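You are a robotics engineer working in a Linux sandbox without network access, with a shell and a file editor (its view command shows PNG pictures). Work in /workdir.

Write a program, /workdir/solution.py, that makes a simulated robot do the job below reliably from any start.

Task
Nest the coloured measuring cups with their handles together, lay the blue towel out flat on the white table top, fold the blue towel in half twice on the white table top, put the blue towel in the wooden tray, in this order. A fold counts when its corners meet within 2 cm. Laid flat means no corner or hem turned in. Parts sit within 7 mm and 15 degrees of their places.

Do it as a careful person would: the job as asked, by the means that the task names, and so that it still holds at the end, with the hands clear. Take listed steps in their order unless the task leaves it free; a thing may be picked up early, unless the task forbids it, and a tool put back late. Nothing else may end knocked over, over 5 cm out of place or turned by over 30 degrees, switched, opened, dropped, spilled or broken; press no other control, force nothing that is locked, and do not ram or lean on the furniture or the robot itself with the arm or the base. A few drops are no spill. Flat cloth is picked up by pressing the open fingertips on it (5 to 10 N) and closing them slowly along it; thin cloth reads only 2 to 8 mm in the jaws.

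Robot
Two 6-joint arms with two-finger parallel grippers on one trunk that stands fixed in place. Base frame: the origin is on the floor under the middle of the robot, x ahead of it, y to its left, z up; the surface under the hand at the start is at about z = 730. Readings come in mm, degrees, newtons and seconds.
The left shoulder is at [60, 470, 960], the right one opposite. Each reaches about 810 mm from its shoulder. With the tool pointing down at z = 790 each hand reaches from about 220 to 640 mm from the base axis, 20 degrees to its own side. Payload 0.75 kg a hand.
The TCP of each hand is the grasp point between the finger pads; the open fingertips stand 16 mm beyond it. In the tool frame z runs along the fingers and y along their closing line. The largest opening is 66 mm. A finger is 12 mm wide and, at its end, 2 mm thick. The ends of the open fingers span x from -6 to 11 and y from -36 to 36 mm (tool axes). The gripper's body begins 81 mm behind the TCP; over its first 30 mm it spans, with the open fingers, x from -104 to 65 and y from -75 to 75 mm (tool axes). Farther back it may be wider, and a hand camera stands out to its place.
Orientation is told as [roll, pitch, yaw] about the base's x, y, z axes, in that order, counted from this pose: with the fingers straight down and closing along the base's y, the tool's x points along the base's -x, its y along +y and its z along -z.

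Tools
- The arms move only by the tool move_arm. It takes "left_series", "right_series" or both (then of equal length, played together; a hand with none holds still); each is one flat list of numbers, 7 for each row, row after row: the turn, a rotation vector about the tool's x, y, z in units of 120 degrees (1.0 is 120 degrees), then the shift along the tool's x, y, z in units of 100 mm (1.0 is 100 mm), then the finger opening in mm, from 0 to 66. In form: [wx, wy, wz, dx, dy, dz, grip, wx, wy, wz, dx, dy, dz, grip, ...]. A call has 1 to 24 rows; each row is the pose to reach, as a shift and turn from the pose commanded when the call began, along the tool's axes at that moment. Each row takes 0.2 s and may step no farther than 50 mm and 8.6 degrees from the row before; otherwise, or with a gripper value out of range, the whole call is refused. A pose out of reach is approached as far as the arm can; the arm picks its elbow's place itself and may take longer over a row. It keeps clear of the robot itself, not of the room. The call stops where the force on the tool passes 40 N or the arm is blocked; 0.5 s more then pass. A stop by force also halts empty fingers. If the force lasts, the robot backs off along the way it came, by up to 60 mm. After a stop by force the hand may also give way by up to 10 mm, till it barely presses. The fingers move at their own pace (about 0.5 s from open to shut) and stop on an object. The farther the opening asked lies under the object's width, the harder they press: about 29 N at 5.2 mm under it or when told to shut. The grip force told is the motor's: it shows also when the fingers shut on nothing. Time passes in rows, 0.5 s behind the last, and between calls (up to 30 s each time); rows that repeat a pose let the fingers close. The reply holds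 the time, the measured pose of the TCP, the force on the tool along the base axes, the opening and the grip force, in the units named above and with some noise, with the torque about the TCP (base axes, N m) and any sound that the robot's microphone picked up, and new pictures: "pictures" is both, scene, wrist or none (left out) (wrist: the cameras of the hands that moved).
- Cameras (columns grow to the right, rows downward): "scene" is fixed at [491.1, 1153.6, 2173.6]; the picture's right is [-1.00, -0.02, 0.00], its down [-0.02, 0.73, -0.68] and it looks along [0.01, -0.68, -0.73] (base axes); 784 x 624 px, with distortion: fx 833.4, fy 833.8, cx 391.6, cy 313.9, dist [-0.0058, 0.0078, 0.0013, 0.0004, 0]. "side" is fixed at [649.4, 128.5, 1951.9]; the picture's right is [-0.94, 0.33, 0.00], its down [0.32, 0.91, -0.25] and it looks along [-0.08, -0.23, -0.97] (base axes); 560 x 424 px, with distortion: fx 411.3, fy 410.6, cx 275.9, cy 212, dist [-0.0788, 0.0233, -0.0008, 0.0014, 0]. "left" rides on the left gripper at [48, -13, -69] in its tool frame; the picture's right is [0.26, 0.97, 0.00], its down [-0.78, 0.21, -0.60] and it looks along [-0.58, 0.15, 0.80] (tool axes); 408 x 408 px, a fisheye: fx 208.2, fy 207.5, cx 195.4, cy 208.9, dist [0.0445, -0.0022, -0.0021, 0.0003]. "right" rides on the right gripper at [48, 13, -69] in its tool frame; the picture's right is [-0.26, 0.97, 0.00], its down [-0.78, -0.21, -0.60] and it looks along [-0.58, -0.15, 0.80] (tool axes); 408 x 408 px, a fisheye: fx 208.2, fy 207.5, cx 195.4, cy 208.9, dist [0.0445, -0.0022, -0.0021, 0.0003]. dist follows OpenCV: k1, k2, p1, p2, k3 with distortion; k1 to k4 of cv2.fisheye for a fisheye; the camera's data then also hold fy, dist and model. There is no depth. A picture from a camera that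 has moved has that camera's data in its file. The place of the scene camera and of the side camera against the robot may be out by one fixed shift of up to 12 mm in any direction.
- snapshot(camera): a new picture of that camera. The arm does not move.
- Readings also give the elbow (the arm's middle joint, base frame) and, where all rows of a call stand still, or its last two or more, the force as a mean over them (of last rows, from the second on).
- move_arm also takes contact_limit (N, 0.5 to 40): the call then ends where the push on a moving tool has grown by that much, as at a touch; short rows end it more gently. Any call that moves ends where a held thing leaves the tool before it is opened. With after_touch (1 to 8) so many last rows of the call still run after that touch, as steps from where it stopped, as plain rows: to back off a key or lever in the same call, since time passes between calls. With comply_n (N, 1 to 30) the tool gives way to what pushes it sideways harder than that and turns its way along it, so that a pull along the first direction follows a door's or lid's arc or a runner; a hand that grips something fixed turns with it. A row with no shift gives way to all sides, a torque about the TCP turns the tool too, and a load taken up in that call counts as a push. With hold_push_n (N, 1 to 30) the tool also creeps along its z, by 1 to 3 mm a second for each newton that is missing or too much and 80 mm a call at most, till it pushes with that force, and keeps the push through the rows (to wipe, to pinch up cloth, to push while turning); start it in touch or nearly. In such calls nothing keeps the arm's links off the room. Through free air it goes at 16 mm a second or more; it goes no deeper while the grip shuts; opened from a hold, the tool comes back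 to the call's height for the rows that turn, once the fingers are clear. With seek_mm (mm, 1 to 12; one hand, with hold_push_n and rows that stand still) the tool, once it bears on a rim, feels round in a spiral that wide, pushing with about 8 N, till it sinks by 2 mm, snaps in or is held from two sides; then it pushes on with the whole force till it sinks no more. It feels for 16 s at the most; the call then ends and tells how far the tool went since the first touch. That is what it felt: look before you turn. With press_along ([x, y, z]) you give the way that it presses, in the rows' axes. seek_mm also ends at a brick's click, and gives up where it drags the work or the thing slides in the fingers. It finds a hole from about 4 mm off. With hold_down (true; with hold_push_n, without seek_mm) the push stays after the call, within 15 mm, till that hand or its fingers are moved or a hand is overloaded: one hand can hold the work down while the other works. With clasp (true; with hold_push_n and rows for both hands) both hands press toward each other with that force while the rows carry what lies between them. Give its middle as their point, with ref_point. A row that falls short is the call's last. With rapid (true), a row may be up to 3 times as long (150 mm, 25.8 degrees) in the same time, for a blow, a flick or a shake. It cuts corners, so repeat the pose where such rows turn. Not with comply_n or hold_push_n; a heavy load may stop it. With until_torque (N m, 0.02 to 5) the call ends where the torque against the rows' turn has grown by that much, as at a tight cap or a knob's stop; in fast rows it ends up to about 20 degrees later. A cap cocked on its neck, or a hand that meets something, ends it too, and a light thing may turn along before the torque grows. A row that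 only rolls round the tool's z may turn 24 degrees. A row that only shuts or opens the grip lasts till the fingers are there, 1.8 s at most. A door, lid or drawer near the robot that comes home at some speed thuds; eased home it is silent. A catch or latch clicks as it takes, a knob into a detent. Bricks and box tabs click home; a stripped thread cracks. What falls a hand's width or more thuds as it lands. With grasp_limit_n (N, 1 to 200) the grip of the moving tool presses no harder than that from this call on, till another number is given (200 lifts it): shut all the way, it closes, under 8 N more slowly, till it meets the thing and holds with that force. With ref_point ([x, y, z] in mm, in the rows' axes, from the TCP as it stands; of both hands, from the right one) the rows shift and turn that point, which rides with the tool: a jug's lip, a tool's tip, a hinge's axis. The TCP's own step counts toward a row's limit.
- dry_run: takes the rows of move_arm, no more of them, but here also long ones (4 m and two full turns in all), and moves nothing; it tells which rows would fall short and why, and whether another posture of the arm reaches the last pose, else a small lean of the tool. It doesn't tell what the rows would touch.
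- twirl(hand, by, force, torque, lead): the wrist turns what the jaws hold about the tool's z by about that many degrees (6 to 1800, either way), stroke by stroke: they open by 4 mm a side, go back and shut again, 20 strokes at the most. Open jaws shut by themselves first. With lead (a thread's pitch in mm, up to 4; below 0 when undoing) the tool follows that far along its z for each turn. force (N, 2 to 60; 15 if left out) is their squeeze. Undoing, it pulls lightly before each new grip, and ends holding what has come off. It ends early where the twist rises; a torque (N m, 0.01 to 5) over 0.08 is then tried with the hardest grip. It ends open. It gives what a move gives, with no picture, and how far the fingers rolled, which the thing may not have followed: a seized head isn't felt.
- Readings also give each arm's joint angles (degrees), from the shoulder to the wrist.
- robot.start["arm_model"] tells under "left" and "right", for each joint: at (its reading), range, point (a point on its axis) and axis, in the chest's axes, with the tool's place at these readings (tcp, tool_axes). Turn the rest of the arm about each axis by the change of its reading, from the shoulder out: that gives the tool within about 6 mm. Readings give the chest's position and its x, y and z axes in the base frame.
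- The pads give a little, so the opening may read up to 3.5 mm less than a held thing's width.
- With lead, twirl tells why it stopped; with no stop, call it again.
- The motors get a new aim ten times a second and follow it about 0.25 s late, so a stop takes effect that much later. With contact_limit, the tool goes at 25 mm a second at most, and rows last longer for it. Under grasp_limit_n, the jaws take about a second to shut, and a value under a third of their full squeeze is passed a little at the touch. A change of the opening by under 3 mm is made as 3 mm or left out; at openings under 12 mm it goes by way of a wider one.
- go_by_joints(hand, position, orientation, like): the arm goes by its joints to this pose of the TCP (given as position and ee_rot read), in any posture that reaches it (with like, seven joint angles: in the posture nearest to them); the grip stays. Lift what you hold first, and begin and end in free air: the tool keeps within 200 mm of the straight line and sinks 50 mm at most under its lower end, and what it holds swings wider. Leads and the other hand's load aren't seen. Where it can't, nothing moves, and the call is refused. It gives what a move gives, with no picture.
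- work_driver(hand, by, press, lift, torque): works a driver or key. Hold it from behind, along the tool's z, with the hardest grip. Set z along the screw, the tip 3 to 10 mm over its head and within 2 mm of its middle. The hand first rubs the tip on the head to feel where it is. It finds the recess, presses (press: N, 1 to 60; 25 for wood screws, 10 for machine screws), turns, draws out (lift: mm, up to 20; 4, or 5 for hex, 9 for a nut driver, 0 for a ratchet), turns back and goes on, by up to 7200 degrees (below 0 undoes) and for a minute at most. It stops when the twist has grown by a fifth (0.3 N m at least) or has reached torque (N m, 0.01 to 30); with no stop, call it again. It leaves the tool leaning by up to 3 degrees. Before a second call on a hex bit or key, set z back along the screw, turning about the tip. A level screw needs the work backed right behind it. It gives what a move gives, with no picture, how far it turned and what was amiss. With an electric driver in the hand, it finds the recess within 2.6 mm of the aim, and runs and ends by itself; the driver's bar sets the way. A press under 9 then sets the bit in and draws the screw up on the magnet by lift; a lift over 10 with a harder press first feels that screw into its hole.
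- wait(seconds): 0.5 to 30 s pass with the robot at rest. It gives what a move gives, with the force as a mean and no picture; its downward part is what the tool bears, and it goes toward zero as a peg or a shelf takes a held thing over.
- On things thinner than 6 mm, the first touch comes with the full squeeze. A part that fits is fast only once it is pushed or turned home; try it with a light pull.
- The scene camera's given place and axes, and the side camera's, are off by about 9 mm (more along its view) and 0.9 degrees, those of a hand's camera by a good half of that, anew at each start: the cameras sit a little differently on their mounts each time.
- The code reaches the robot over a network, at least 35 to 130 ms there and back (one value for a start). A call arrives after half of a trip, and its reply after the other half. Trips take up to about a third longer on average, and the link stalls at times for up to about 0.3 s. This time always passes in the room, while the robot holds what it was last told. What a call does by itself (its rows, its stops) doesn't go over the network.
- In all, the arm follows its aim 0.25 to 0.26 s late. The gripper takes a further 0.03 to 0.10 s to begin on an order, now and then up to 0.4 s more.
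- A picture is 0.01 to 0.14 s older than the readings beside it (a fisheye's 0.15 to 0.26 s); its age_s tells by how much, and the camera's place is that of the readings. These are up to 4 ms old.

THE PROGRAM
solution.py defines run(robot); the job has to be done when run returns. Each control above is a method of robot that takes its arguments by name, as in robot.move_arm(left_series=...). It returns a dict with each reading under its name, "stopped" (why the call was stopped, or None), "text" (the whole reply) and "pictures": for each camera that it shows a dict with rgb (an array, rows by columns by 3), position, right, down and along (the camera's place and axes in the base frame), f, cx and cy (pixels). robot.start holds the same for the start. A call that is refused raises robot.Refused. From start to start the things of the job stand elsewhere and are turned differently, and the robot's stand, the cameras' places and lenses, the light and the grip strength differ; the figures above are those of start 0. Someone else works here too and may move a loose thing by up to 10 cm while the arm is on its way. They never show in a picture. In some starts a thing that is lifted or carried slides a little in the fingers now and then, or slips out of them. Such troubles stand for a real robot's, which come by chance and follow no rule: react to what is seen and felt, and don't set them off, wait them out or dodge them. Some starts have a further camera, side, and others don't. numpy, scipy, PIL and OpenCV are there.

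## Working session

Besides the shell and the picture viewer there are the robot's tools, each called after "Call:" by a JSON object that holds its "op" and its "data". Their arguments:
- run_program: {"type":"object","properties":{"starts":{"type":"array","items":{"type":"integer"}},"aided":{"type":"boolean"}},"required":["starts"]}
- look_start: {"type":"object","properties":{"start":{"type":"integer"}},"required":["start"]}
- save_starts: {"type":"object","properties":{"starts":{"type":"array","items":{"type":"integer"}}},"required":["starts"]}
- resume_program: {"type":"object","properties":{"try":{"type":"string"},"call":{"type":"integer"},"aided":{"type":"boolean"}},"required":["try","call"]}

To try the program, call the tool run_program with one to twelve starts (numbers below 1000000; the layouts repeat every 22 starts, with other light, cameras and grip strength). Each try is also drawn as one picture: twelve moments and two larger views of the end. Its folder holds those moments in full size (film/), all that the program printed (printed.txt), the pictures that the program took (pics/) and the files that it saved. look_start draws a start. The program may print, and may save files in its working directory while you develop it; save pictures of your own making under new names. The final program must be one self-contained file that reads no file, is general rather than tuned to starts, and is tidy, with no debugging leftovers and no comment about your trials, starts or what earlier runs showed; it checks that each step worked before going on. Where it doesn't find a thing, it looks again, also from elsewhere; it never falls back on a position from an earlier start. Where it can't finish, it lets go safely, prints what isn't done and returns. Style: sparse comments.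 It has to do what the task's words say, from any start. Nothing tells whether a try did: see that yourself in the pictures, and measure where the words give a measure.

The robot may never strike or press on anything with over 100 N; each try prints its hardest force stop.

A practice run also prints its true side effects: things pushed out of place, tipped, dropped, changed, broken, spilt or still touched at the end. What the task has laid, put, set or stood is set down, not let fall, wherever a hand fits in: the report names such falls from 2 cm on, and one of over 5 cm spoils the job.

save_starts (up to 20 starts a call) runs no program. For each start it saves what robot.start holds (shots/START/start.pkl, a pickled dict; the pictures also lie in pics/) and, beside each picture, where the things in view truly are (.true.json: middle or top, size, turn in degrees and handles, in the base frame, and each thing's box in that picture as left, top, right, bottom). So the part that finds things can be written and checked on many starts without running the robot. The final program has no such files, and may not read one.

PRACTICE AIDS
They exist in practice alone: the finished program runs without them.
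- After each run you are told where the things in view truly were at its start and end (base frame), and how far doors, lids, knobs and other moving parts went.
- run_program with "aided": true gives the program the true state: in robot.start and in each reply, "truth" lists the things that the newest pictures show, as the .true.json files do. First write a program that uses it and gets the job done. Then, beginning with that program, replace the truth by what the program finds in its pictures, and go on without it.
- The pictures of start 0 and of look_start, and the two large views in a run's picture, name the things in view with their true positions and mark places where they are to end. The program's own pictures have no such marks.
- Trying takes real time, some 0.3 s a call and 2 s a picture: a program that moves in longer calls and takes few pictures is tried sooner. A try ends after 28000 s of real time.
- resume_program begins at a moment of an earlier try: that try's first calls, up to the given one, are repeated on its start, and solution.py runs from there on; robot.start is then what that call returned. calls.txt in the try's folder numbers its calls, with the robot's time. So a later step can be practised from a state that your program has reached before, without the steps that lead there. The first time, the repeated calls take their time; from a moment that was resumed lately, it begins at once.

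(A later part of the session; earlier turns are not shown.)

```bash
cd /workdir; cat src/p1_geom.py src/p2_arm.py
```

```text
"""Nest the measuring cups, spread the towel, fold it twice and put it in the tray.

Lengths are in mm, angles in degrees, poses are 4x4 matrices in the base frame.
"""
import math
import re

import cv2
import numpy as np
from scipy.ndimage import binary_fill_holes
from scipy.spatial.transform import Rotation

TABLE = 730.0
UP = np.array([0.0, 0.0, 1.0])
DOWN = np.diag([-1.0, 1.0, -1.0])
TIP = 14.5
OPEN = 66.0


class Trouble(Exception):
    """A step did not work out."""


# ---------------------------------------------------------------- geometry

def pose(p=(0, 0, 0), R=None):
    T = np.eye(4)
    T[:3, 3] = p
    if R is not None:
        T[:3, :3] = R
    return T


def turn(vector):
    return cv2.Rodrigues(np.radians(np.asarray(vector, float)))[0]


def turn_of(R):
    return Rotation.from_matrix(R).as_rotvec(degrees=True)


def nudge(x):
    return pose(x[:3], turn(x[3:]))


def inv(T):
    return pose(-T[:3, :3].T @ T[:3, 3], T[:3, :3].T)


def carry(T, points):
    return np.asarray(points, float) @ T[:3, :3].T + T[:3, 3]


def shifted(T, by):
    return pose(by) @ T


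def blend(A, B, s):
    R = A[:3, :3] @ turn(s * turn_of(A[:3, :3].T @ B[:3, :3]))
    return pose(A[:3, 3] + s * (B[:3, 3] - A[:3, 3]), R)


def gap(A, B):
    return norm(A[:3, 3] - B[:3, 3]), norm(turn_of(A[:3, :3].T @ B[:3, :3]))


def norm(v):
    return np.linalg.norm(v, axis=-1)


def unit(v):
    v = np.asarray(v, float)
    return v / (norm(v)[..., None] + 1e-12)


def heading(angle):
    return np.array([math.cos(math.radians(angle)), math.sin(math.radians(angle)), 0.0])


def bearing(v):
    return math.degrees(math.atan2(v[1], v[0]))


def wrap(angle):
    return (angle + 180) % 360 - 180


def at(xy, z):
    return np.array([xy[0], xy[1], z], float)


def hand_pose(p, yaw, lean=0.0, toward=None):
    """Fingers down, camera looking toward yaw; the fingertips lean toward the given bearing."""
    axis = heading((yaw if toward is None else toward) - 90)
    return pose(p, turn(axis * lean) @ turn(UP * yaw) @ DOWN)


def sample(image, uv):
    uv = np.asarray(uv, np.float32)
    return cv2.remap(image, uv[..., 0], uv[..., 1], cv2.INTER_LINEAR)


class View:
    """A picture with its lens and the pose of its camera."""

    def __init__(self, picture):
        self.rgb = np.asarray(picture["rgb"])
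        axes = np.array([picture["right"], picture["down"], picture["along"]], float).T
        self.pose = pose(picture["position"], Rotation.from_matrix(axes).as_matrix())
        self.focal = np.array([picture["f"], picture.get("fy", picture["f"])])
        self.centre = np.array([picture["cx"], picture["cy"]])
        self.dist = np.array(picture.get("dist", [0] * 5), float)
        self.fisheye = picture.get("model") == "fisheye"

    def pixels(self, X):
        """Pixels of points given in the camera's frame."""
        k = self.dist
        if self.fisheye:
            r = np.hypot(X[..., 0], X[..., 1]) + 1e-9
            t = np.minimum(np.arctan2(r, X[..., 2]), 1.6)
            t2 = t * t
            xy = X[..., :2] * (t * (1 + t2 * (k[0] + t2 * (k[1] + t2 * (k[2] + t2 * k[3])))) / r)[..., None]
        else:
            z = np.maximum(X[..., 2], 1e-3)
            x, y = X[..., 0] / z, X[..., 1] / z
            r2 = np.minimum(x * x + y * y, 1.5)
            g = 1 + r2 * (k[0] + r2 * (k[1] + r2 * k[4]))
            xy = np.stack([x * g + 2 * k[2] * x * y + k[3] * (r2 + 2 * x * x),
                           y * g + 2 * k[3] * x * y + k[2] * (r2 + 2 * y * y)], -1)
        return xy * self.focal + self.centre

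    def project(self, points):
        return self.pixels(carry(inv(self.pose), points))

    def rays(self, uv):
        xy = (np.asarray(uv, float).reshape(-1, 2) - self.centre) / self.focal
        if self.fisheye:
            k, seen = self.dist, norm(xy) + 1e-9
            t = seen
            for _ in range(8):
                t = seen / (1 + t**2 * (k[0] + t**2 * (k[1] + t**2 * (k[2] + t**2 * k[3]))))
            d = np.c_[xy * (np.sin(t) / seen)[:, None], np.cos(t)]
        else:
            xy = cv2.undistortPoints(xy[:, None], np.eye(3), self.dist)[:, 0]
            d = unit(np.c_[xy, np.ones(len(xy))])
        return d @ self.pose[:3, :3].T

    def on_plane(self, uv, z):
        d, eye = self.rays(uv), self.pose[:3, 3]
        return eye + d * ((z - eye[2]) / np.minimum(d[:, 2], -1e-3))[:, None]


# ---------------------------------------------------------------- arms

JOINTS = [0, 1, 3, 4, 5, 6]
STIFFNESS = np.array([3700.0, 3700.0, 4500.0, 2000.0, 2000.0, 1000.0])  # N mm per degree


class Arm:
    """Kinematics of one arm. errors holds those of its joint readings, camera mount and base, six each."""

    def __init__(self, name, start):
        model, chest = start["arm_model"][name], np.array(start["chest position"], float).round()
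        self.name = name
        self.zero = np.array(model["at"])[JOINTS]
        self.points = np.array(model["point"])[JOINTS] + chest
        self.axes = unit(np.array(model["axis"])[JOINTS])
        self.limits = np.array(model["range"])[JOINTS]
        self.home = pose(model["tcp"] + chest, Rotation.from_matrix(np.array(model["tool_axes"]).T).as_matrix())
        self.shoulder = self.points[1]
        self.errors = np.zeros(18)
        self.blur = 0.0
        self.read(start)
        self.mount = inv(self.forward(self.q)) @ View(start["pictures"][name]).pose
        self.goal = self.q.copy()
        self.aim = None
        self.way = np.zeros(6)
        self.grip = OPEN

    def forward(self, q, jacobian=False):
        R, t, axes, points = np.eye(3), np.zeros(3), [], []
        for axis, point, angle in zip(self.axes, self.points, q - self.zero):
            axes.append(R @ axis)
            points.append(R @ point + t)
            R = R @ turn(axis * angle)
            t = points[-1] - R @ point
        T = pose(t, R) @ self.home
        if not jacobian:
            return T
        axes = np.array(axes)
        return T, np.vstack([np.radians(np.cross(axes, T[:3, 3] - points).T), axes.T])

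    def miss(self, q, target):
        T, J = self.forward(q, True)
        return np.r_[target[:3, 3] - T[:3, 3], turn_of(target[:3, :3] @ T[:3, :3].T)], J

    def solve(self, target, q=None):
        """Joint readings at which the tool truly has this pose; None if out of reach."""
        q = (self.goal if q is None else q) + self.errors[:6]
        target = inv(self.base(self.errors)) @ target
        for _ in range(40):
            e, J = self.miss(q, target)
            if np.abs(e).max() < 0.01:
                q = q - self.errors[:6]
                return q if self.room(q) > 0 else None
            step = np.linalg.solve(J.T @ J + 1e-3 * np.eye(6), J.T @ e)
            q = q + step * min(1, 15 / np.abs(step).max())
        return None

    def seed(self, target):
        """Joint angles near those of a usual posture for this pose."""
        azimuth = bearing(target[:3, 3] - self.shoulder)
        roll = wrap(bearing(-target[:3, 0]) - azimuth)
        side = np.sign(self.axes[0, 2])
        return np.array([side * azimuth, 30, 80, 0, 70, -side * roll])

    def room(self, q):
        """Least distance to a joint's limit or to the stretched elbow."""
        spare = np.minimum(q - self.limits[:, 0], self.limits[:, 1] - q) - 1
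        return min(spare.min(), q[2] + self.errors[2] - 24)

    def read(self, reply):
        told = np.array(reply[self.name + "_joint angles"])[JOINTS]
        R = Rotation.from_euler("xyz", reply[self.name + "_ee_rot"], degrees=True).as_matrix() @ DOWN
        e, J = self.miss(told, pose(reply[self.name + "_position"], R))
        self.q = told + np.linalg.solve(J.T @ J + 2 * np.eye(6), J.T @ e)
        self.width, self.squeeze = reply[self.name + "_width"], reply[self.name + "_grasp_force"]
        self.force = np.array(reply.get(self.name + "_mean force", reply[self.name + "_ft_force"]))

    def base(self, errors):
        return pose(self.shoulder) @ nudge(errors[12:]) @ pose(-self.shoulder)

    def tool(self, q=None):
        return self.base(self.errors) @ self.forward((self.q if q is None else q) + self.errors[:6])

    def wanted(self):
        return self.tool(self.goal)

    def camera(self, q, errors=None):
        errors = self.errors if errors is None else errors
        return self.base(errors) @ self.forward(q + errors[:6]) @ self.mount @ nudge(errors[6:12])

    def lag(self, q, way):
        """How far each joint stays off its aim when it moves the given way (-1 to 1)."""
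        T = self.forward(q)
        reach = norm((T[:3, 3] - 200 * T[:3, 2] - self.shoulder)[:2])
        rising = np.array([-0.15, 0.35, -0.1, -0.13, -0.25, -0.2])
        falling = np.array([0.15, 0.0052 * reach, 0.85, 0.13, 0.25, 0.2])
        return (rising + falling) / 2 + way * (rising - falling) / 2

    def aims(self, goals, push=0.0):
        """Joint aims that make the soft joints follow these goals, pressing down with push newtons."""
        aims = []
        for q in goals:
            step = q - self.goal
            self.way = np.where(np.abs(step) > 0.02, np.sign(step), self.way)
            self.goal = q
            torque = -push * np.degrees(self.forward(q, True)[1][2])
            aims.append(q - self.lag(q, self.way) + torque / STIFFNESS)
        return aims


class Rig:
    """Moves the arms in the true frame and takes their pictures."""

    def __init__(self, robot):
        self.robot = robot
        self.left, self.right = self.arms = [Arm(name, robot.start) for name in ("left", "right")]
        self.stopped = None

    def note(self, reply):
        for arm in self.arms:
            arm.read(reply)
        self.stopped = reply["stopped"] or ("out of reach" if "out of reach" in reply["text"] else None)

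    def command(self, arm, aim):
        """Goes by the joints; unlike rows, this does not depend on what was commanded before."""
        T = arm.forward(aim)
        angles = Rotation.from_matrix(T[:3, :3] @ DOWN).as_euler("xyz", degrees=True)
        try:
            self.note(self.robot.go_by_joints(hand=arm.name, position=T[:3, 3].tolist(), orientation=angles.tolist(),
                                              like=np.insert(aim, 2, 0).tolist()))
        except self.robot.Refused as refusal:
            self.stopped = str(refusal)
        arm.aim = arm.q.copy() if self.stopped else aim

    def jump(self, arm, q):
        self.command(arm, arm.aims([q])[0])
        self.check_stop([arm])

    def check_stop(self, arms):
        """After a stop the arms are told to stay where they are."""
        reason = self.stopped
        if reason:
            for arm in arms:
                arm.goal, arm.way = arm.q.copy(), np.zeros(6)
                self.command(arm, arm.aims([arm.goal])[0])
            raise Trouble(f"move stopped: {reason}")

    def send(self, aims, grips=None, landed=False):
        """Plays joint aims, given per arm as lists of equal length, with an opening for each.

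        Cloth that buckles between fingers on the table counts as lost now and then; landed plays on through that.
        """
        arms, rows = list(aims), []
        last = {arm: arm.aim for arm in arms}
        for k in range(len(aims[arms[0]])):
            steps = [gap(arm.forward(last[arm]), arm.forward(aims[arm][k])) for arm in arms]
            parts = max(1, *(math.ceil(max(d / 46, a / 8)) for d, a in steps))
            for s in np.arange(1, parts + 1) / parts:
                rows.append({arm: (last[arm] + s * (aims[arm][k] - last[arm]),
                                   grips[arm][k] if grips and arm in grips else arm.grip) for arm in arms})
            last = {arm: aims[arm][k] for arm in arms}
        while rows:
            series, played = {}, 24
            for arm in arms:
                origin, numbers = inv(arm.forward(arm.aim)), []
                for row in rows[:played]:
                    arm.aim, arm.grip = row[arm]
                    T = origin @ arm.forward(arm.aim)
                    numbers += [*turn_of(T[:3, :3]) / 120, *T[:3, 3] / 100, arm.grip]
                series[arm.name + "_series"] = [float(x) for x in numbers]
            self.note(self.robot.move_arm(**series))
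            lost = landed and re.search(r"row (\d+).*left the tool", self.stopped or "")
            if lost:
                played = int(lost[1])
                for arm in arms:
                    self.command(arm, rows[played - 1][arm][0])
            else:
                self.check_stop(arms)
            rows = rows[played:]

    def follow(self, paths, step=35.0, swing=7.0):
        """Takes each arm along straight lines through its list of poses, all arms in step."""
        goals = {arm: [arm.goal] for arm in paths}
        last = {arm: arm.wanted() for arm in paths}
        for targets in zip(*paths.values()):
            targets = dict(zip(paths, targets))
            gaps = [gap(last[arm], T) for arm, T in targets.items()]
            count = max(1, *(math.ceil(max(d / step, a / swing)) for d, a in gaps))
            for arm, T in targets.items():
                for s in np.arange(1, count + 1) / count:
                    q = arm.solve(blend(last[arm], T, s), goals[arm][-1])
                    if q is None:
                        raise Trouble(f"the {arm.name} hand cannot reach {T[:3, 3].round()}")
                    goals[arm].append(q)
            last = targets
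        self.send({arm: arm.aims(qs[1:]) for arm, qs in goals.items()})

    def move(self, arm, *targets, **pace):
        self.follow({arm: targets}, **pace)

    def travel(self, goals):
        """Takes each arm to its joint angles along a straight line in joint space."""
        count = 1
        for arm, q in goals.items():
            poses = [arm.forward(arm.goal + s * (q - arm.goal)) for s in np.linspace(0, 1, 9)]
            d, a = np.max([gap(A, B) for A, B in zip(poses, poses[1:])], 0) * 8
            count = max(count, math.ceil(d / 42), math.ceil(a / 7.5))
        shares = np.arange(1, count + 1) / count
        self.send({arm: arm.aims([arm.goal + s * (q - arm.goal) for s in shares]) for arm, q in goals.items()})

    def lower(self, arm, target, heights, step=4.0):
        """Descends to these heights over target, each stage making up for the sideways error of the last."""
        offset = np.zeros(3)
        for height in heights:
            self.move(arm, shifted(target, UP * height + offset), step=step)
            offset[:2] -= (0.7 * (arm.tool() - target)[:2, 3]).clip(-2, 2)

    def fingers(self, arms, opening, step=OPEN):
        rows = max(1, int(min(abs(arm.grip - opening) for arm in arms) / step))
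        grips = {arm: np.linspace(arm.grip, opening, rows + 1)[1:] for arm in arms}
        self.send({arm: [arm.aim] * rows for arm in arms}, grips)

    def look(self, arm):
        """A picture from the hand at rest, with its camera's true pose."""
        self.note(self.robot.wait(seconds=0.5))
        view = View(self.robot.snapshot(camera=arm.name)["pictures"][arm.name])
        view.arm, view.q = arm, arm.q.copy()
        view.pose = arm.camera(view.q)
        return view
```

```bash
cd /workdir; cat src/p3_sight.py
```

```text
# ---------------------------------------------------------------- seeing the cups

# name, radius, height, hue range, least saturation; largest first
CUP_KINDS = [("red", 59.85, 46.6, -12, 9, 0.40), ("orange", 44.9, 45.9, 10, 31, 0.62),
             ("yellow", 41.2, 45.4, 35, 60, 0.40), ("green", 35.1, 44.6, 95, 160, 0.25),
             ("teal", 30.5, 44.0, 165, 201, 0.30), ("pink", 26.05, 42.9, 305, 347, 0.22),
             ("purple", 19.45, 42.4, 235, 290, 0.28)]
HANDLE = 50.0
WALL = 2.0
CELL = 2.0
GRID = np.stack(np.meshgrid(np.arange(100, 920, CELL), np.arange(-420, 440, CELL), [TABLE]), -1)[:, :, 0]


def peak(scores, near=None, within=None):
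    if near is not None:
        scores = np.where(norm((GRID - near)[..., :2]) < within, scores, -1)
    best = np.unravel_index(scores.argmax(), scores.shape)
    return GRID[best], float(scores[best])


def balance(view):
    """Adds the picture's colours relative to the white table top."""
    height, width = view.rgb.shape[:2]
    uv = np.stack(np.meshgrid(np.arange(4, width, 4), np.arange(4, height, 4)), -1).reshape(-1, 2)
    x, y, _ = view.on_plane(uv, TABLE).T
    colours = view.rgb[uv[:, 1], uv[:, 0]].astype(float)
    bright = colours.max(1)
    pale = (colours.min(1) > 0.55 * bright) & (bright < 250) & (colours[:, 2] < 1.15 * colours[:, 0])
    on_table = pale & (x > 270) & (x < 800) & (y > -400) & (y < 240)
    pick = on_table if on_table.sum() > 60 else pale
    pick &= bright > 0.6 * np.percentile(bright[pick], 80)
    view.white = np.median(colours[pick], 0).astype(np.float32)
    view.image = cv2.GaussianBlur(view.rgb.astype(np.float32), (0, 0), 0.6) / view.white
    view.hue, view.saturation, view.value = cv2.split(cv2.cvtColor(view.image, cv2.COLOR_RGB2HSV))
    view.dark = (view.value < 0.36) & (view.saturation * view.value < 0.09)
    return view


class Cup:
    """One measuring cup; its frame sits in the middle of its foot, with x along the handle."""

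    def __init__(self, name, radius, height, hue_from, hue_to, saturation):
        self.name, self.radius, self.height = name, radius, height
        self.colour = hue_from, hue_to, saturation
        self.pose = None
        self.nested = False
        self.foot = TABLE

    def mask(self, view, vivid=False):
        """Pixels of the cup's colour; vivid leaves out what could be wood or floor tiles."""
        low, high, saturation = self.colour
        mask = ((view.hue - low) % 360 < high - low) & (view.saturation > min(saturation, 0.33)) & ~view.dark
        if vivid and saturation > 0.5:
            mask &= (view.saturation > saturation) & (view.value > 0.5)
        return np.float32(mask)

    def scores(self, view):
        """For each place on GRID, how well the cup's colour fills a disc of its size at rim and foot level."""
        mask = np.float32(binary_fill_holes(self.mask(view, vivid=True)))
        hull = sample(mask, view.project(GRID + UP * (self.foot - TABLE + self.height)))
        if not self.nested:
            hull *= sample(mask, view.project(GRID))
        span = CELL * np.arange(-(self.radius + 12) // CELL, (self.radius + 12) // CELL + 2)
        r = np.hypot(*np.meshgrid(span, span))
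        disc, ring = r < self.radius - 1, (r > self.radius + 3) & (r < self.radius + 12)
        return cv2.filter2D(hull, -1, np.float32(disc / disc.sum() - ring / ring.sum()), borderType=cv2.BORDER_CONSTANT)

    def handle_yaw(self, view, place):
        """The bearing of the handle, and how clearly it shows."""
        yaws = np.arange(0, 360, 2)
        along = np.array([heading(a) for a in yaws])[:, None, None]
        across = np.cross(UP, along)
        reach = np.arange(self.radius + 8, self.radius + HANDLE - 3, 3)[None, :, None, None]
        mask = self.mask(view)

        def cover(offsets):
            points = place + UP * self.height + along * reach + across * np.array(offsets)[:, None]
            return sample(mask, view.project(points.reshape(len(yaws), -1, 3))).mean(1)

        score = cover([-6, -3, 0, 3, 6]) - cover([-18, -14, 14, 18])
        score = (score + np.roll(score, 1) + np.roll(score, -1)) / 3
        return float(yaws[score.argmax()]), float(score.max())

    def outline(self, eye):
        """Points of the silhouette as seen from eye, their tangents and their outward directions."""
        radius, height = self.radius, self.height
        radial = np.array([heading(a) for a in np.arange(3, 360, 6)])
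        near = radial @ eye > radius
        if self.nested:
            radial, near = radial[~near], near[~near]
        points = [np.where(near[:, None], radial * (radius - 0.3) + UP * 0.3, radial * radius + UP * height)]
        tangents = [np.cross(UP, radial)]
        outward = [radial + np.where(near[:, None], -UP, UP) * 0.7]
        if not self.nested and norm(eye[:2]) > radius + 3:
            for side in (-1, 1):
                r = heading(bearing(eye) + side * math.degrees(math.acos(radius / norm(eye[:2]))))
                points.append(r * radius + UP * np.linspace(5, height - 5, 7)[:, None])
                tangents.append(np.tile(UP, (7, 1)))
                outward.append(np.tile(r, (7, 1)))
        x = np.linspace(4, HANDLE - 9, 8)
        half = 7.1 + 3.9 * x / HANDLE
        rim = np.vstack([np.c_[x, half], np.c_[x, -half], np.c_[[HANDLE] * 3, [-3, 0, 3]]])
        rim = np.c_[rim + [radius, 0], np.full(len(rim), height)]
        out = np.array([[0, 1, 0]] * 8 + [[0, -1, 0]] * 8 + [[1, 0, 0]] * 3, float)
        rim[:, 2] -= 2.5 * (((eye - rim) * out).sum(1) > 0)
        return np.vstack(points + [rim]), np.vstack(tangents + [np.cross(UP, out)]), np.vstack(outward + [out])

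    def edges(self, view, seen, reach):
        """Silhouette points, with the pixels and normals of the colour edges found within reach of them.

        seen is the cup's pose in the camera's frame.
        """
        points, tangents, outward = self.outline(inv(seen)[:3, 3])
        uv = view.pixels(carry(seen, points))
        along = view.pixels(carry(seen, points + tangents / 2)) - uv
        normals = unit(along[:, ::-1] * [1, -1])
        normals *= np.sign((normals * (view.pixels(carry(seen, points + outward / 2)) - uv)).sum(1))[:, None]
        offsets = np.arange(-reach - 3, reach + 3.01, 0.5)
        cut = sample(self.mask(view), uv[:, None] + normals[:, None] * offsets[:, None])
        steps = np.lib.stride_tricks.sliding_window_view(cut, 13, 1) @ (np.r_[np.ones(6), 0, -np.ones(6)] / 6)
        best = (steps - 0.3 * np.abs(offsets[6:-6]) / reach).argmax(1)
        found, offset = steps[np.arange(len(uv)), best] > 0.55, offsets[6:-6][best]
        for _ in range(2):
            line = uv[:, None] + normals[:, None] * (offset[:, None] + np.arange(-3, 3.01, 0.25))[..., None]
            colours = sample(view.image, line)
            colours -= 0.75 * colours.mean(2, keepdims=True)
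            inside, outside = colours[:, :3].mean(1, keepdims=True), colours[:, -3:].mean(1, keepdims=True)
            share = ((colours - outside) * (inside - outside)).sum(2) / (((inside - outside) ** 2).sum(2) + 1e-9)
            offset = offset + (share.clip(0, 1).mean(1) - 0.5) * 6.25
        found &= sample(np.float32(~view.dark), line[:, -4:]).min(1) > 0.5
        return points[found], (uv + normals * offset[:, None])[found], normals[found]

    def fit(self, view, guess, spread, reaches=(10, 5, 2.5, 2.5)):
        """Refines a pose; spread is the doubt about its six freedoms. Also tells how many edge points agree."""
        base, x = inv(view.pose) @ guess, np.zeros(6)
        for reach in reaches:
            edges = self.edges(view, base @ nudge(x), reach)
            if len(edges[0]) < 12:
                return guess, 0
            x = robust_fit(lambda x: misfit(view, base @ nudge(x), edges) + view.arm.blur, x, spread, max(0.5, reach / 4))
        return guess @ nudge(x), int((np.abs(misfit(view, base @ nudge(x), edges)) < 1.2).sum())

    def footprint(self, T=None):
        """Points that cover the cup as seen from above, with the radius around each."""
        along = np.r_[0, self.radius + np.array([12, 26, 40])]
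        return carry(self.pose if T is None else T, np.c_[along, 0 * along, 0 * along]), np.array([self.radius, 11, 12, 12])

    def locate(self, view, anywhere=False):
        """Updates the cup's pose from a picture; tells whether it was there to be seen."""
        scores = self.scores(view)
        place, score = peak(scores) if anywhere else peak(scores, self.pose[:3, 3], 130)
        if score < 0.45:
            return False
        place = at(place, self.foot)
        yaw, clear = self.handle_yaw(view, place)
        if clear < 0.45:
            if self.pose is None or norm((place - self.pose[:3, 3])[:2]) > 8:
                return False
            yaw = yaw_of(self.pose)
        T, agree = self.fit(view, standing(*place[:2], yaw, self.foot), [20, 20, 1, 0.15, 0.15, 5])
        if agree >= (20 if self.nested else 35):
            self.pose = T
        return self.pose is T


def misfit(view, seen, edges):
    points, pixels, normals = edges
    return ((view.pixels(carry(seen, points)) - pixels) * normals).sum(1)


def robust_fit(residuals, x, spread, noise, rounds=4, mean=0.0):
    """Gauss-Newton fit that discounts outliers, with a Gaussian prior of the given spread about mean."""
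    prior = 1 / np.asarray(spread, float) ** 2
    for _ in range(rounds):
        r = residuals(x)
        J = np.stack([(residuals(x + 0.01 * step) - r) / 0.01 for step in np.eye(len(x))], 1)
        weights = 1 / (noise**2 + r**2)
        x = x - np.linalg.solve(J.T @ (J * weights[:, None]) + np.diag(prior), J.T @ (weights * r) + prior * (x - mean))
    return x


def standing(x, y, yaw, foot=TABLE):
    return pose((x, y, foot), turn(UP * yaw))


def yaw_of(T):
    return bearing(T[:3, 0])


def blue_of(view):
    return (view.hue > 200) & (view.hue < 235) & (view.saturation > 0.25) & ~view.dark


def bare_table(views):
    """The cells of GRID that most views show as bare white top."""
    bare = seen = 0
    for view in views:
        uv = view.project(GRID)
        cloth = cv2.dilate(sample(np.uint8(blue_of(view)), uv), np.ones((13, 13)))
        bare = bare + sample(np.float32((view.saturation < 0.2) & ~view.dark), uv) * (cloth == 0)
        seen = seen + sample(np.float32(~view.dark), uv)
    return cv2.medianBlur(np.uint8(bare > 0.45 * seen + 0.3), 5)


def on_grid(image, points):
    cells = (np.asarray(points).reshape(1, -1, 3)[..., :2] - GRID[0, 0, :2]) / CELL
    return np.concatenate([sample(image, part)[0] for part in np.array_split(cells, 1 + cells.shape[1] // 30000, 1)])


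# ---------------------------------------------------------------- calibration

ERROR_SPREAD = np.array([1.2, 0.5, 0.6, 3.5, 3.5, 3.5, 0.6, 0.6, 0.6, 0.4, 0.4, 0.4, 5, 5, 4, 0.4, 0.4, 0.01])
TIP_CORNERS = np.array([[8.5, -33.4, 13.8], [8.5, 33.4, 13.8]])


def seat_camera(arm, views):
    """Places the hand's camera by the open fingertips, which stay put while the background changes."""
    grey = np.percentile([view.image.max(2) for view in views], 80, axis=0).astype(np.float32)
    offsets = np.stack(np.meshgrid(np.arange(-36, 36, 0.25), np.arange(-36, 36, 0.25)), -1)

    def expected(x):
        return views[0].pixels(carry(inv(arm.mount), TIP_CORNERS) - x)

    corners = []
    for uv, other in zip(expected(0), expected(0)[::-1]):
        patch = sample(grey, uv + offsets)
        finger = np.uint8(patch < np.mean(np.percentile(patch, [4, 60])))
        _, labels, stats, _ = cv2.connectedComponentsWithStats(finger)
        points = offsets[labels == 1 + stats[1:, cv2.CC_STAT_AREA].argmax()]
        outward = points @ unit([0.35 * np.sign(other[0] - uv[0]), -1])
        corners.append(uv + points[outward > outward.max() - 0.3].mean(0))
    x = robust_fit(lambda x: (expected(x) - corners).ravel(), np.zeros(3), [99] * 3, 5)
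    if np.abs(expected(x) - corners).max() < 3 and norm(x) < 25:
        arm.mount = arm.mount @ pose(x)


def calibrate(rig, cups, views):
    """Finds the cups, and with them the errors of both arms. Returns the typical misfit in pixels."""
    own = [rig.arms.index(view.arm) for view in views]
    n = 2 * len(ERROR_SPREAD)

    def cameras(x):
        return [view.arm.camera(view.q, x[:n].reshape(2, -1)[k]) for view, k in zip(views, own)]

    def adopt(x):
        for arm, errors in zip(rig.arms, x[:n].reshape(2, -1)):
            arm.errors = errors.copy()
        for view, camera in zip(views, cameras(x)):
            view.pose = camera

    # First from the cups' colour blobs.
    x = np.concatenate([arm.errors for arm in rig.arms])
    adopt(x)
    for noise, scatter in ((8.0, 70), (3.0, 25)):
        known, places, spots = [], [], []
        for cup in cups:
            maps = [cup.scores(view) for view in views]
            votes = sum(cv2.dilate((m - 0.4).clip(0), np.ones((scatter // 2,) * 2)) for m in maps)
            middle = peak(cv2.blur(votes, (9, 9)))[0]
            peaks = [peak(m, middle, 1.3 * scatter) for m in maps]
            found = [(k, place + UP * cup.height / 2) for k, (place, score) in enumerate(peaks) if score > 0.55]
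            if len(found) >= 2:
                spots += [(k, len(known), views[k].project(place)) for k, place in found]
                places.append(np.median([place for _, place in found], 0))
                known.append(cup)
        if len(known) < 4:
            raise Trouble("too few cups in view to calibrate the arms")

        def blobs(x):
            eyes = [inv(camera) for camera in cameras(x)]
            middles = np.c_[x[n:].reshape(-1, 2), np.array(places)[:, 2]]
            return np.concatenate([views[k].pixels(carry(eyes[k], middles[i])) - uv for k, i, uv in spots])

        x = np.r_[x[:n], np.array(places)[:, :2].ravel()]
        spread = np.r_[ERROR_SPREAD, ERROR_SPREAD, np.full(2 * len(known), 1e5)]
        x = robust_fit(blobs, robust_fit(blobs, x, spread, 2 * noise), spread, noise / 2)
        adopt(x)

    # Then from their outlines, allowing for each camera's blur and a little play in each view.
    places = x[n:].reshape(-1, 2)
    yaws = [max((cup.handle_yaw(view, at(xy, TABLE)) for view in views), key=lambda found: found[1])[0]
            for cup, xy in zip(known, places)]
    m = n + 3 * len(known)
    x = np.r_[x[:n], np.c_[places, yaws].ravel(), np.zeros(2 + 6 * len(views))]
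    play = np.tile([0.5, 0.5, 0.5, 0.12, 0.12, 0.12], len(views))
    spread = np.r_[ERROR_SPREAD, ERROR_SPREAD, np.full(m - n, 1e5), 1, 1, play]

    def sights(x):
        poses = [standing(*place) for place in x[n:m].reshape(-1, 3)]
        eyes = [inv(camera @ nudge(play)) for camera, play in zip(cameras(x), x[m + 2:].reshape(-1, 6))]
        return [(view, cup, eye @ T, x[m + k]) for view, eye, k in zip(views, eyes, own) for cup, T in zip(known, poses)]

    for reach in (7, 3.5, 2.5):
        edges = [cup.edges(view, seen, reach) for view, cup, seen, _ in sights(x)]

        def outlines(x):
            return np.concatenate([misfit(view, seen, found) + blur for (view, _, seen, blur), found in zip(sights(x), edges)])

        x = robust_fit(outlines, x, spread / 2, reach / 3, rounds=2)
    adopt(x)
    for arm, blur in zip(rig.arms, x[m:]):
        arm.blur = blur
    for cup, place in zip(known, x[n:m].reshape(-1, 3)):
        cup.pose = standing(*place)
    return float(np.median(np.abs(outlines(x))))
```

```bash
cd /workdir; cat src/p4_cups.py src/p6_hands.py
```

```text
# ---------------------------------------------------------------- nesting the cups

PARK = {"left": ((300, 330, 1000), -30), "right": ((300, -330, 1000), 30)}
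SURVEY = {"left": [((270, 290, 900), -35, 8), ((400, 260, 930), -60, 0), ((520, 240, 930), -140, -8),
                   ((420, 130, 960), 0, -12), ((460, 80, 905), 70, 0), ((340, 40, 920), 15, 18)],
          "right": [((270, -250, 930), 55, 15), ((450, -100, 925), 125, 0), ((470, 20, 935), 60, 25),
                    ((380, -40, 960), 50, -5), ((280, 10, 905), 0, 0), ((370, -10, 905), 150, 10)]}
BITE = 10.0
PAD = 2.5
AJAR = 22.0
FLOOR = 4.0


def reach_for(arm, target):
    return arm.solve(target, arm.seed(target))


def go(rig, arm, target):
    q = arm.solve(target)
    if q is None or np.abs(q - arm.goal).max() > 60:
        q = reach_for(arm, target)
    if q is None:
        raise Trouble(f"the {arm.name} hand cannot reach {target[:3, 3].round()}")
    rig.travel({arm: q})


def park(rig, *arms):
    rig.travel({arm: reach_for(arm, hand_pose(*PARK[arm.name])) for arm in arms})


def strain(arm, T):
    """Distance from the shoulder to the wrist."""
    return norm(T[..., :3, 3] - 200 * T[..., :3, 2] - arm.shoulder)


class Pinch:
    """A way to hold a cup by its wall: where on the rim, with the cup on which side, and how much the hand leans."""

    def __init__(self, cup, azimuth, side, lean):
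        self.lean = lean
        self.handle_hidden = abs(side * (azimuth - 180) + 70)
        wall = heading(azimuth) * (cup.radius - WALL / 2) + UP * (cup.height - BITE)
        self.hand = hand_pose(wall, azimuth + 90 * side, lean) @ pose((-PAD, 0, -TIP))
        self.outer_finger = heading(azimuth) * (cup.radius + 10)
        back, inward = -heading(azimuth + 90 * side), -heading(azimuth)
        self.peek = back * 5 + inward * cup.radius / 2 + UP * 100
        self.aside = back * 15 + inward * (cup.radius + 42) + UP * 80

    def over(self, T):
        return T @ shifted(self.hand, self.peek)

    def beside(self, T):
        return T @ shifted(self.hand, self.aside)


class Nesting:
    def __init__(self, rig):
        self.rig = rig
        self.cups = [Cup(*kind) for kind in CUP_KINDS]
        self.bare = self.site = None
        self.pinches = {}
        for cup in self.cups:
            pinches = [Pinch(cup, azimuth, side, lean) for azimuth in range(60, 301, 15) for side in (-1, 1)
                       for lean in (0, 12, -12, 22, 30, 37, 43)]
            still = np.eye(4)
            self.pinches[cup] = pinches, np.array([[p.over(still), p.hand, p.beside(still), p.hand] for p in pinches])

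    def survey(self):
        rig, views = self.rig, []
        for arm in rig.arms:
            rig.jump(arm, reach_for(arm, hand_pose(*PARK[arm.name])))
        for arm in rig.arms[::-1]:
            for place in SURVEY[arm.name]:
                go(rig, arm, hand_pose(*place))
                views.append(balance(rig.look(arm)))
            park(rig, arm)
            seat_camera(arm, views[-len(SURVEY[arm.name]):])
        calibrate(rig, self.cups, views)
        self.bare = bare_table(views)
        for cup in self.cups:
            if cup.pose is not None:
                self.stamp(self.bare, cup, 1, 14)

    @staticmethod
    def stamp(image, cup, value, margin=0):
        for point, radius in zip(*cup.footprint()):
            cell = ((point - GRID[0, 0])[:2] / CELL).round().astype(int)
            cv2.circle(image, tuple(cell.tolist()), round((radius + margin) / CELL), value, -1)

    def room_around(self, points, without):
        """Distance of the points from all cups but the given ones, and from the place kept for the nest."""
        taken = [cup.footprint() for cup in self.cups if cup not in without and cup.pose is not None]
        if self.site is not None and self.cups[0] not in without:
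            taken.append(self.cups[0].footprint(self.site))
        centres, radii = map(np.concatenate, zip(*taken))
        return (norm((np.asarray(points)[..., None, :] - centres)[..., :2]) - radii).min(-1)

    def plan(self, arm, cup, source, target, nesting):
        """The easiest pinch with which the arm can take the cup from source to target, and its cost."""
        pinches, stations = self.pinches[cup]
        stations = np.concatenate([source @ stations[:, :2], target @ stations[:, 2:]], 1)
        strains = strain(arm, stations).max(1)
        fingers = np.array([pinch.outer_finger for pinch in pinches])
        room = self.room_around(carry(source, fingers), [cup])
        if not nesting:
            room = np.minimum(room, self.room_around(carry(target, fingers), [cup]))
        costs = np.array([(abs(pinch.lean) + 0.07 * pinch.handle_hidden) * (1 if nesting else 0.3) for pinch in pinches])
        costs += 0.2 * (strains - 555).clip(0) + (25 - room).clip(0) + 0.002 * strains
        for k in [k for k in costs.argsort() if strains[k] < 587 and room[k] > 10][:25]:
            qs = [reach_for(arm, T) for T in stations[k]]
            if all(q is not None and arm.room(q) > 2 and q[4] > 12 for q in qs):
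                return costs[k], arm, pinches[k]
        return math.inf, arm, None

    def best_plan(self, cup, source, target, nesting):
        return min((self.plan(arm, cup, source, target, nesting) for arm in self.rig.arms), key=lambda plan: plan[0])

    def seat(self, cup):
        """Where the cup belongs in the next larger one."""
        outer = self.cups[self.cups.index(cup) - 1]
        twist = wrap(yaw_of(self.cups[0].pose) - yaw_of(outer.pose))
        return outer.pose @ pose(UP * FLOOR, turn(UP * twist))

    def way_station(self, cup, goal, nesting):
        """A free place for the cup from which it is easy to take on to goal, and the cost of going by it."""
        free = cv2.distanceTransform(self.bare, cv2.DIST_L2, 5) * CELL
        spots = GRID[::7, ::7][free[::7, ::7] > cup.radius + 10]
        spots = spots[self.room_around(spots, [cup]) > cup.radius + 12]
        reaches = np.array([norm((spots - arm.shoulder)[:, :2]) for arm in self.rig.arms])
        far = norm((cup.pose[:3, 3] - self.rig.left.shoulder)[:2]) > 700
        order = reaches[0].clip(500) + far * reaches[1].clip(620) + 0.05 * norm(spots - cup.pose[:3, 3])
        best = math.inf, None
        for count, spot in enumerate(spots[order.argsort()[:60]]):
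            for yaw in range(0, 360, 45):
                T = standing(*spot[:2], yaw)
                points, radii = cup.footprint(T)
                if (self.room_around(points, [cup]) - radii).min() > 12 and on_grid(free, points).min() > 6:
                    cost = self.best_plan(cup, cup.pose, T, False)[0]
                    if cost < best[0]:
                        cost += self.best_plan(cup, T, goal, nesting)[0]
                        best = (cost, T) if cost < best[0] else best
            if best[0] < 12 + count:
                break
        return best

    def choose_site(self):
        """A place for the nest by the table's left edge, out of the towel's way. Returns the cups standing there."""
        red, left = self.cups[0], self.rig.left
        free = cv2.distanceTransform(self.bare, cv2.DIST_L2, 5) * CELL
        spots = GRID[::5, ::5][free[::5, ::5] > red.radius + 12]
        spots = spots[np.abs(norm((spots - left.shoulder)[:, :2]) - 400) < 125]
        options = []
        for spot in spots[spots[:, 1] > spots[:, 1].max() - 70]:
            for yaw in range(0, 181, 30):
                points, radii = red.footprint(standing(*spot[:2], yaw))
                others = [cup for cup in self.cups[1:] if cup.pose is not None]
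                blocking = [cup for cup in others if (norm((points[:, None] - cup.footprint()[0])[..., :2])
                                                      - radii[:, None] - cup.footprint()[1]).min() < 12]
                options.append((45 * len(blocking) - spot[1], standing(*spot[:2], yaw), blocking))
        for _, site, blocking in sorted(options, key=lambda option: option[0]):
            parked = [(cup, cup.pose) for cup in blocking]
            for cup in blocking:
                cup.pose = None
            cost = self.plan(left, red, red.pose, site, False)[0]
            for cup, T in parked:
                cup.pose = T
            if cost < math.inf:
                self.site = site
                return blocking
        return []

    def see(self, arm):
        return balance(self.rig.look(arm))

    def pick(self, arm, cup, pinch):
        """Takes the cup by its wall and lifts it."""
        rig = self.rig
        arm.grip = AJAR
        grasp = cup.pose @ pinch.hand
        rig.move(arm, shifted(grasp, UP * 45), shifted(grasp, UP * 25))
        rig.lower(arm, grasp, [14, -0.5], step=7)
        rig.fingers([arm], 0, 7)
        rig.move(arm, shifted(grasp, UP * 15), shifted(grasp, UP * 75), step=20)

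    def in_hand(self, arm, cup, view, held):
        T, agree = cup.fit(view, arm.tool() @ held, [2, 2, 2, 2, 2, 4], (16, 8, 4, 2.5, 2.5))
        d = inv(arm.tool()) @ T
        print('  held', agree, d[:3, 3] - held[:3, 3], turn_of(d[:3, :3] @ held[:3, :3].T), arm.width)
        if agree < 12:
            raise Trouble(f"the {cup.name} cup is not in the hand")
        return inv(arm.tool()) @ T

    def put(self, arm, cup, pinch, target=None):
        """Sets the held cup down at target, or into the next larger cup."""
        rig, nest = self.rig, target is None
        outer = self.cups[self.cups.index(cup) - 1]
        go(rig, arm, pinch.beside(self.seat(cup) if nest else target))
        view = self.see(arm)
        held = self.in_hand(arm, cup, view, inv(pinch.hand))
        if nest:
            before = outer.pose
            ok = self.cups[0].locate(view), outer.locate(view)
            print('  outer', ok, outer.pose[:3, 3] - before[:3, 3], round(yaw_of(outer.pose)))
            target = self.seat(cup)
        hand = target @ inv(held)
        if nest:
            rim = outer.height - FLOOR
            rig.move(arm, shifted(hand, UP * (rim + 30)), shifted(hand, UP * (rim + 18)), step=20)
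            rig.lower(arm, hand, [rim + 8, rim + 5, rim + 2, rim - 10])
            print('  in', arm.tool()[:3, 3] - hand[:3, 3] - UP * (rim - 10), arm.force)
            rig.move(arm, shifted(arm.wanted(), UP * (BITE - 2 - rim + 10)), step=6)
            print('  down', arm.tool()[:3, 3] - hand[:3, 3] - UP * (BITE - 2), arm.force)
        else:
            rig.move(arm, shifted(hand, UP * 70), shifted(hand, UP * 20), step=20)
            rig.lower(arm, hand, [8, 0.5])
        rig.fingers([arm], 14)
        cup.pose, cup.nested, cup.foot = target, nest, outer.foot + FLOOR if nest else TABLE
        rig.move(arm, shifted(arm.wanted(), UP * 25), step=10)
        arm.grip = OPEN
        rig.move(arm, pinch.over(target))
        ok = cup.locate(self.see(arm))
        print('  placed', ok, cup.pose[:3, 3] - target[:3, 3], round(wrap(yaw_of(cup.pose) - yaw_of(target)), 1))

    def transfer(self, cup, target=None):
        goal = self.seat(cup) if target is None else target
        _, arm, pinch = self.best_plan(cup, cup.pose, goal, target is None)
        others = [other for other in self.rig.arms if other is not arm]
        if gap(others[0].wanted(), hand_pose(*PARK[others[0].name]))[0] > 5:
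            park(self.rig, *others)
        arm.grip = OPEN
        go(self.rig, arm, pinch.over(cup.pose))
        before = cup.pose
        ok = cup.locate(self.see(arm))
        print(cup.name, arm.name, pinch.lean, pinch.handle_hidden, ok, cup.pose[:3, 3] - before[:3, 3], 'to', goal[:2, 3])
        self.pick(arm, cup, pinch)
        self.put(arm, cup, pinch, target)

    def nest(self):
        red = self.cups[0]
        for cup in self.choose_site():
            self.transfer(cup, self.way_station(cup, self.site, True)[1])
        self.transfer(red, self.site)
        self.site = None
        for cup in self.cups[1:]:
            direct = self.best_plan(cup, cup.pose, self.seat(cup), True)[0]
            if direct > 18:
                cost, station = self.way_station(cup, self.seat(cup), True)
                if cost < direct + 3:
                    self.transfer(cup, station)
            self.transfer(cup)



# ---------------------------------------------------------------- handling cloth

PINCH = 50.0
PRESS = 7.0


def fingertips(point, yaw, lean=0.0, toward=None):
    """The tool's pose that has the ends of its fingers at point."""
    return hand_pose(point + UP * 6 * abs(math.sin(math.radians(lean))), yaw, lean, toward) @ pose((-PAD, 0, -TIP))


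def tip_of(T):
    return carry(T, (PAD, 0, TIP))


def outstretched(arm, point, yaw, lean=0.0):
    """A pose with the fingertips at point, leaning away from the shoulder as far as the reach demands."""
    toward = bearing(point - arm.shoulder)
    while lean < 110 and strain(arm, fingertips(point, yaw, lean, toward)) > 562:
        lean += 2
    return fingertips(point, yaw, lean, toward)


def rub(rig, strokes, opening, push=PRESS):
    """Presses the fingertips on the table while they slide to the given poses and to the given opening."""
    starts = {arm: arm.wanted() for arm in strokes}
    travel = max(gap(starts[arm], T)[0] for arm, T in strokes.items())
    change = min(abs(arm.grip - opening) for arm in strokes)
    rows = int(change / 4.9) if change > 5 else max(1, math.ceil(travel / 8))
    aims, grips = {}, {}
    for arm, T in strokes.items():
        goals = [arm.goal]
        for s in np.arange(1, rows + 1) / rows:
            goals.append(arm.solve(blend(starts[arm], T, s), goals[-1]))
            if goals[-1] is None:
                raise Trouble(f"the {arm.name} hand cannot reach {T[:3, 3].round()}")
        arm.way = np.zeros(6)
        aims[arm] = arm.aims(goals[:1], push / 2) + arm.aims(goals[:1] * 2 + goals[1:], push)
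        grips[arm] = np.r_[[arm.grip] * 2, np.linspace(arm.grip, opening, rows + 1)]
    rig.send(aims, grips, landed=True)


def alight(rig, poses, opening):
    """Comes down from above until the fingertips just touch."""
    for arm in poses:
        arm.grip = opening
    rig.follow({arm: [shifted(T, UP * h) for h in (45, 28, 16, 11, 7, 4, 2)] for arm, T in poses.items()})


def rise(rig, arms, height=70.0):
    rig.follow({arm: [shifted(arm.wanted(), UP * h) for h in (8, 25, height)] for arm in arms})
```

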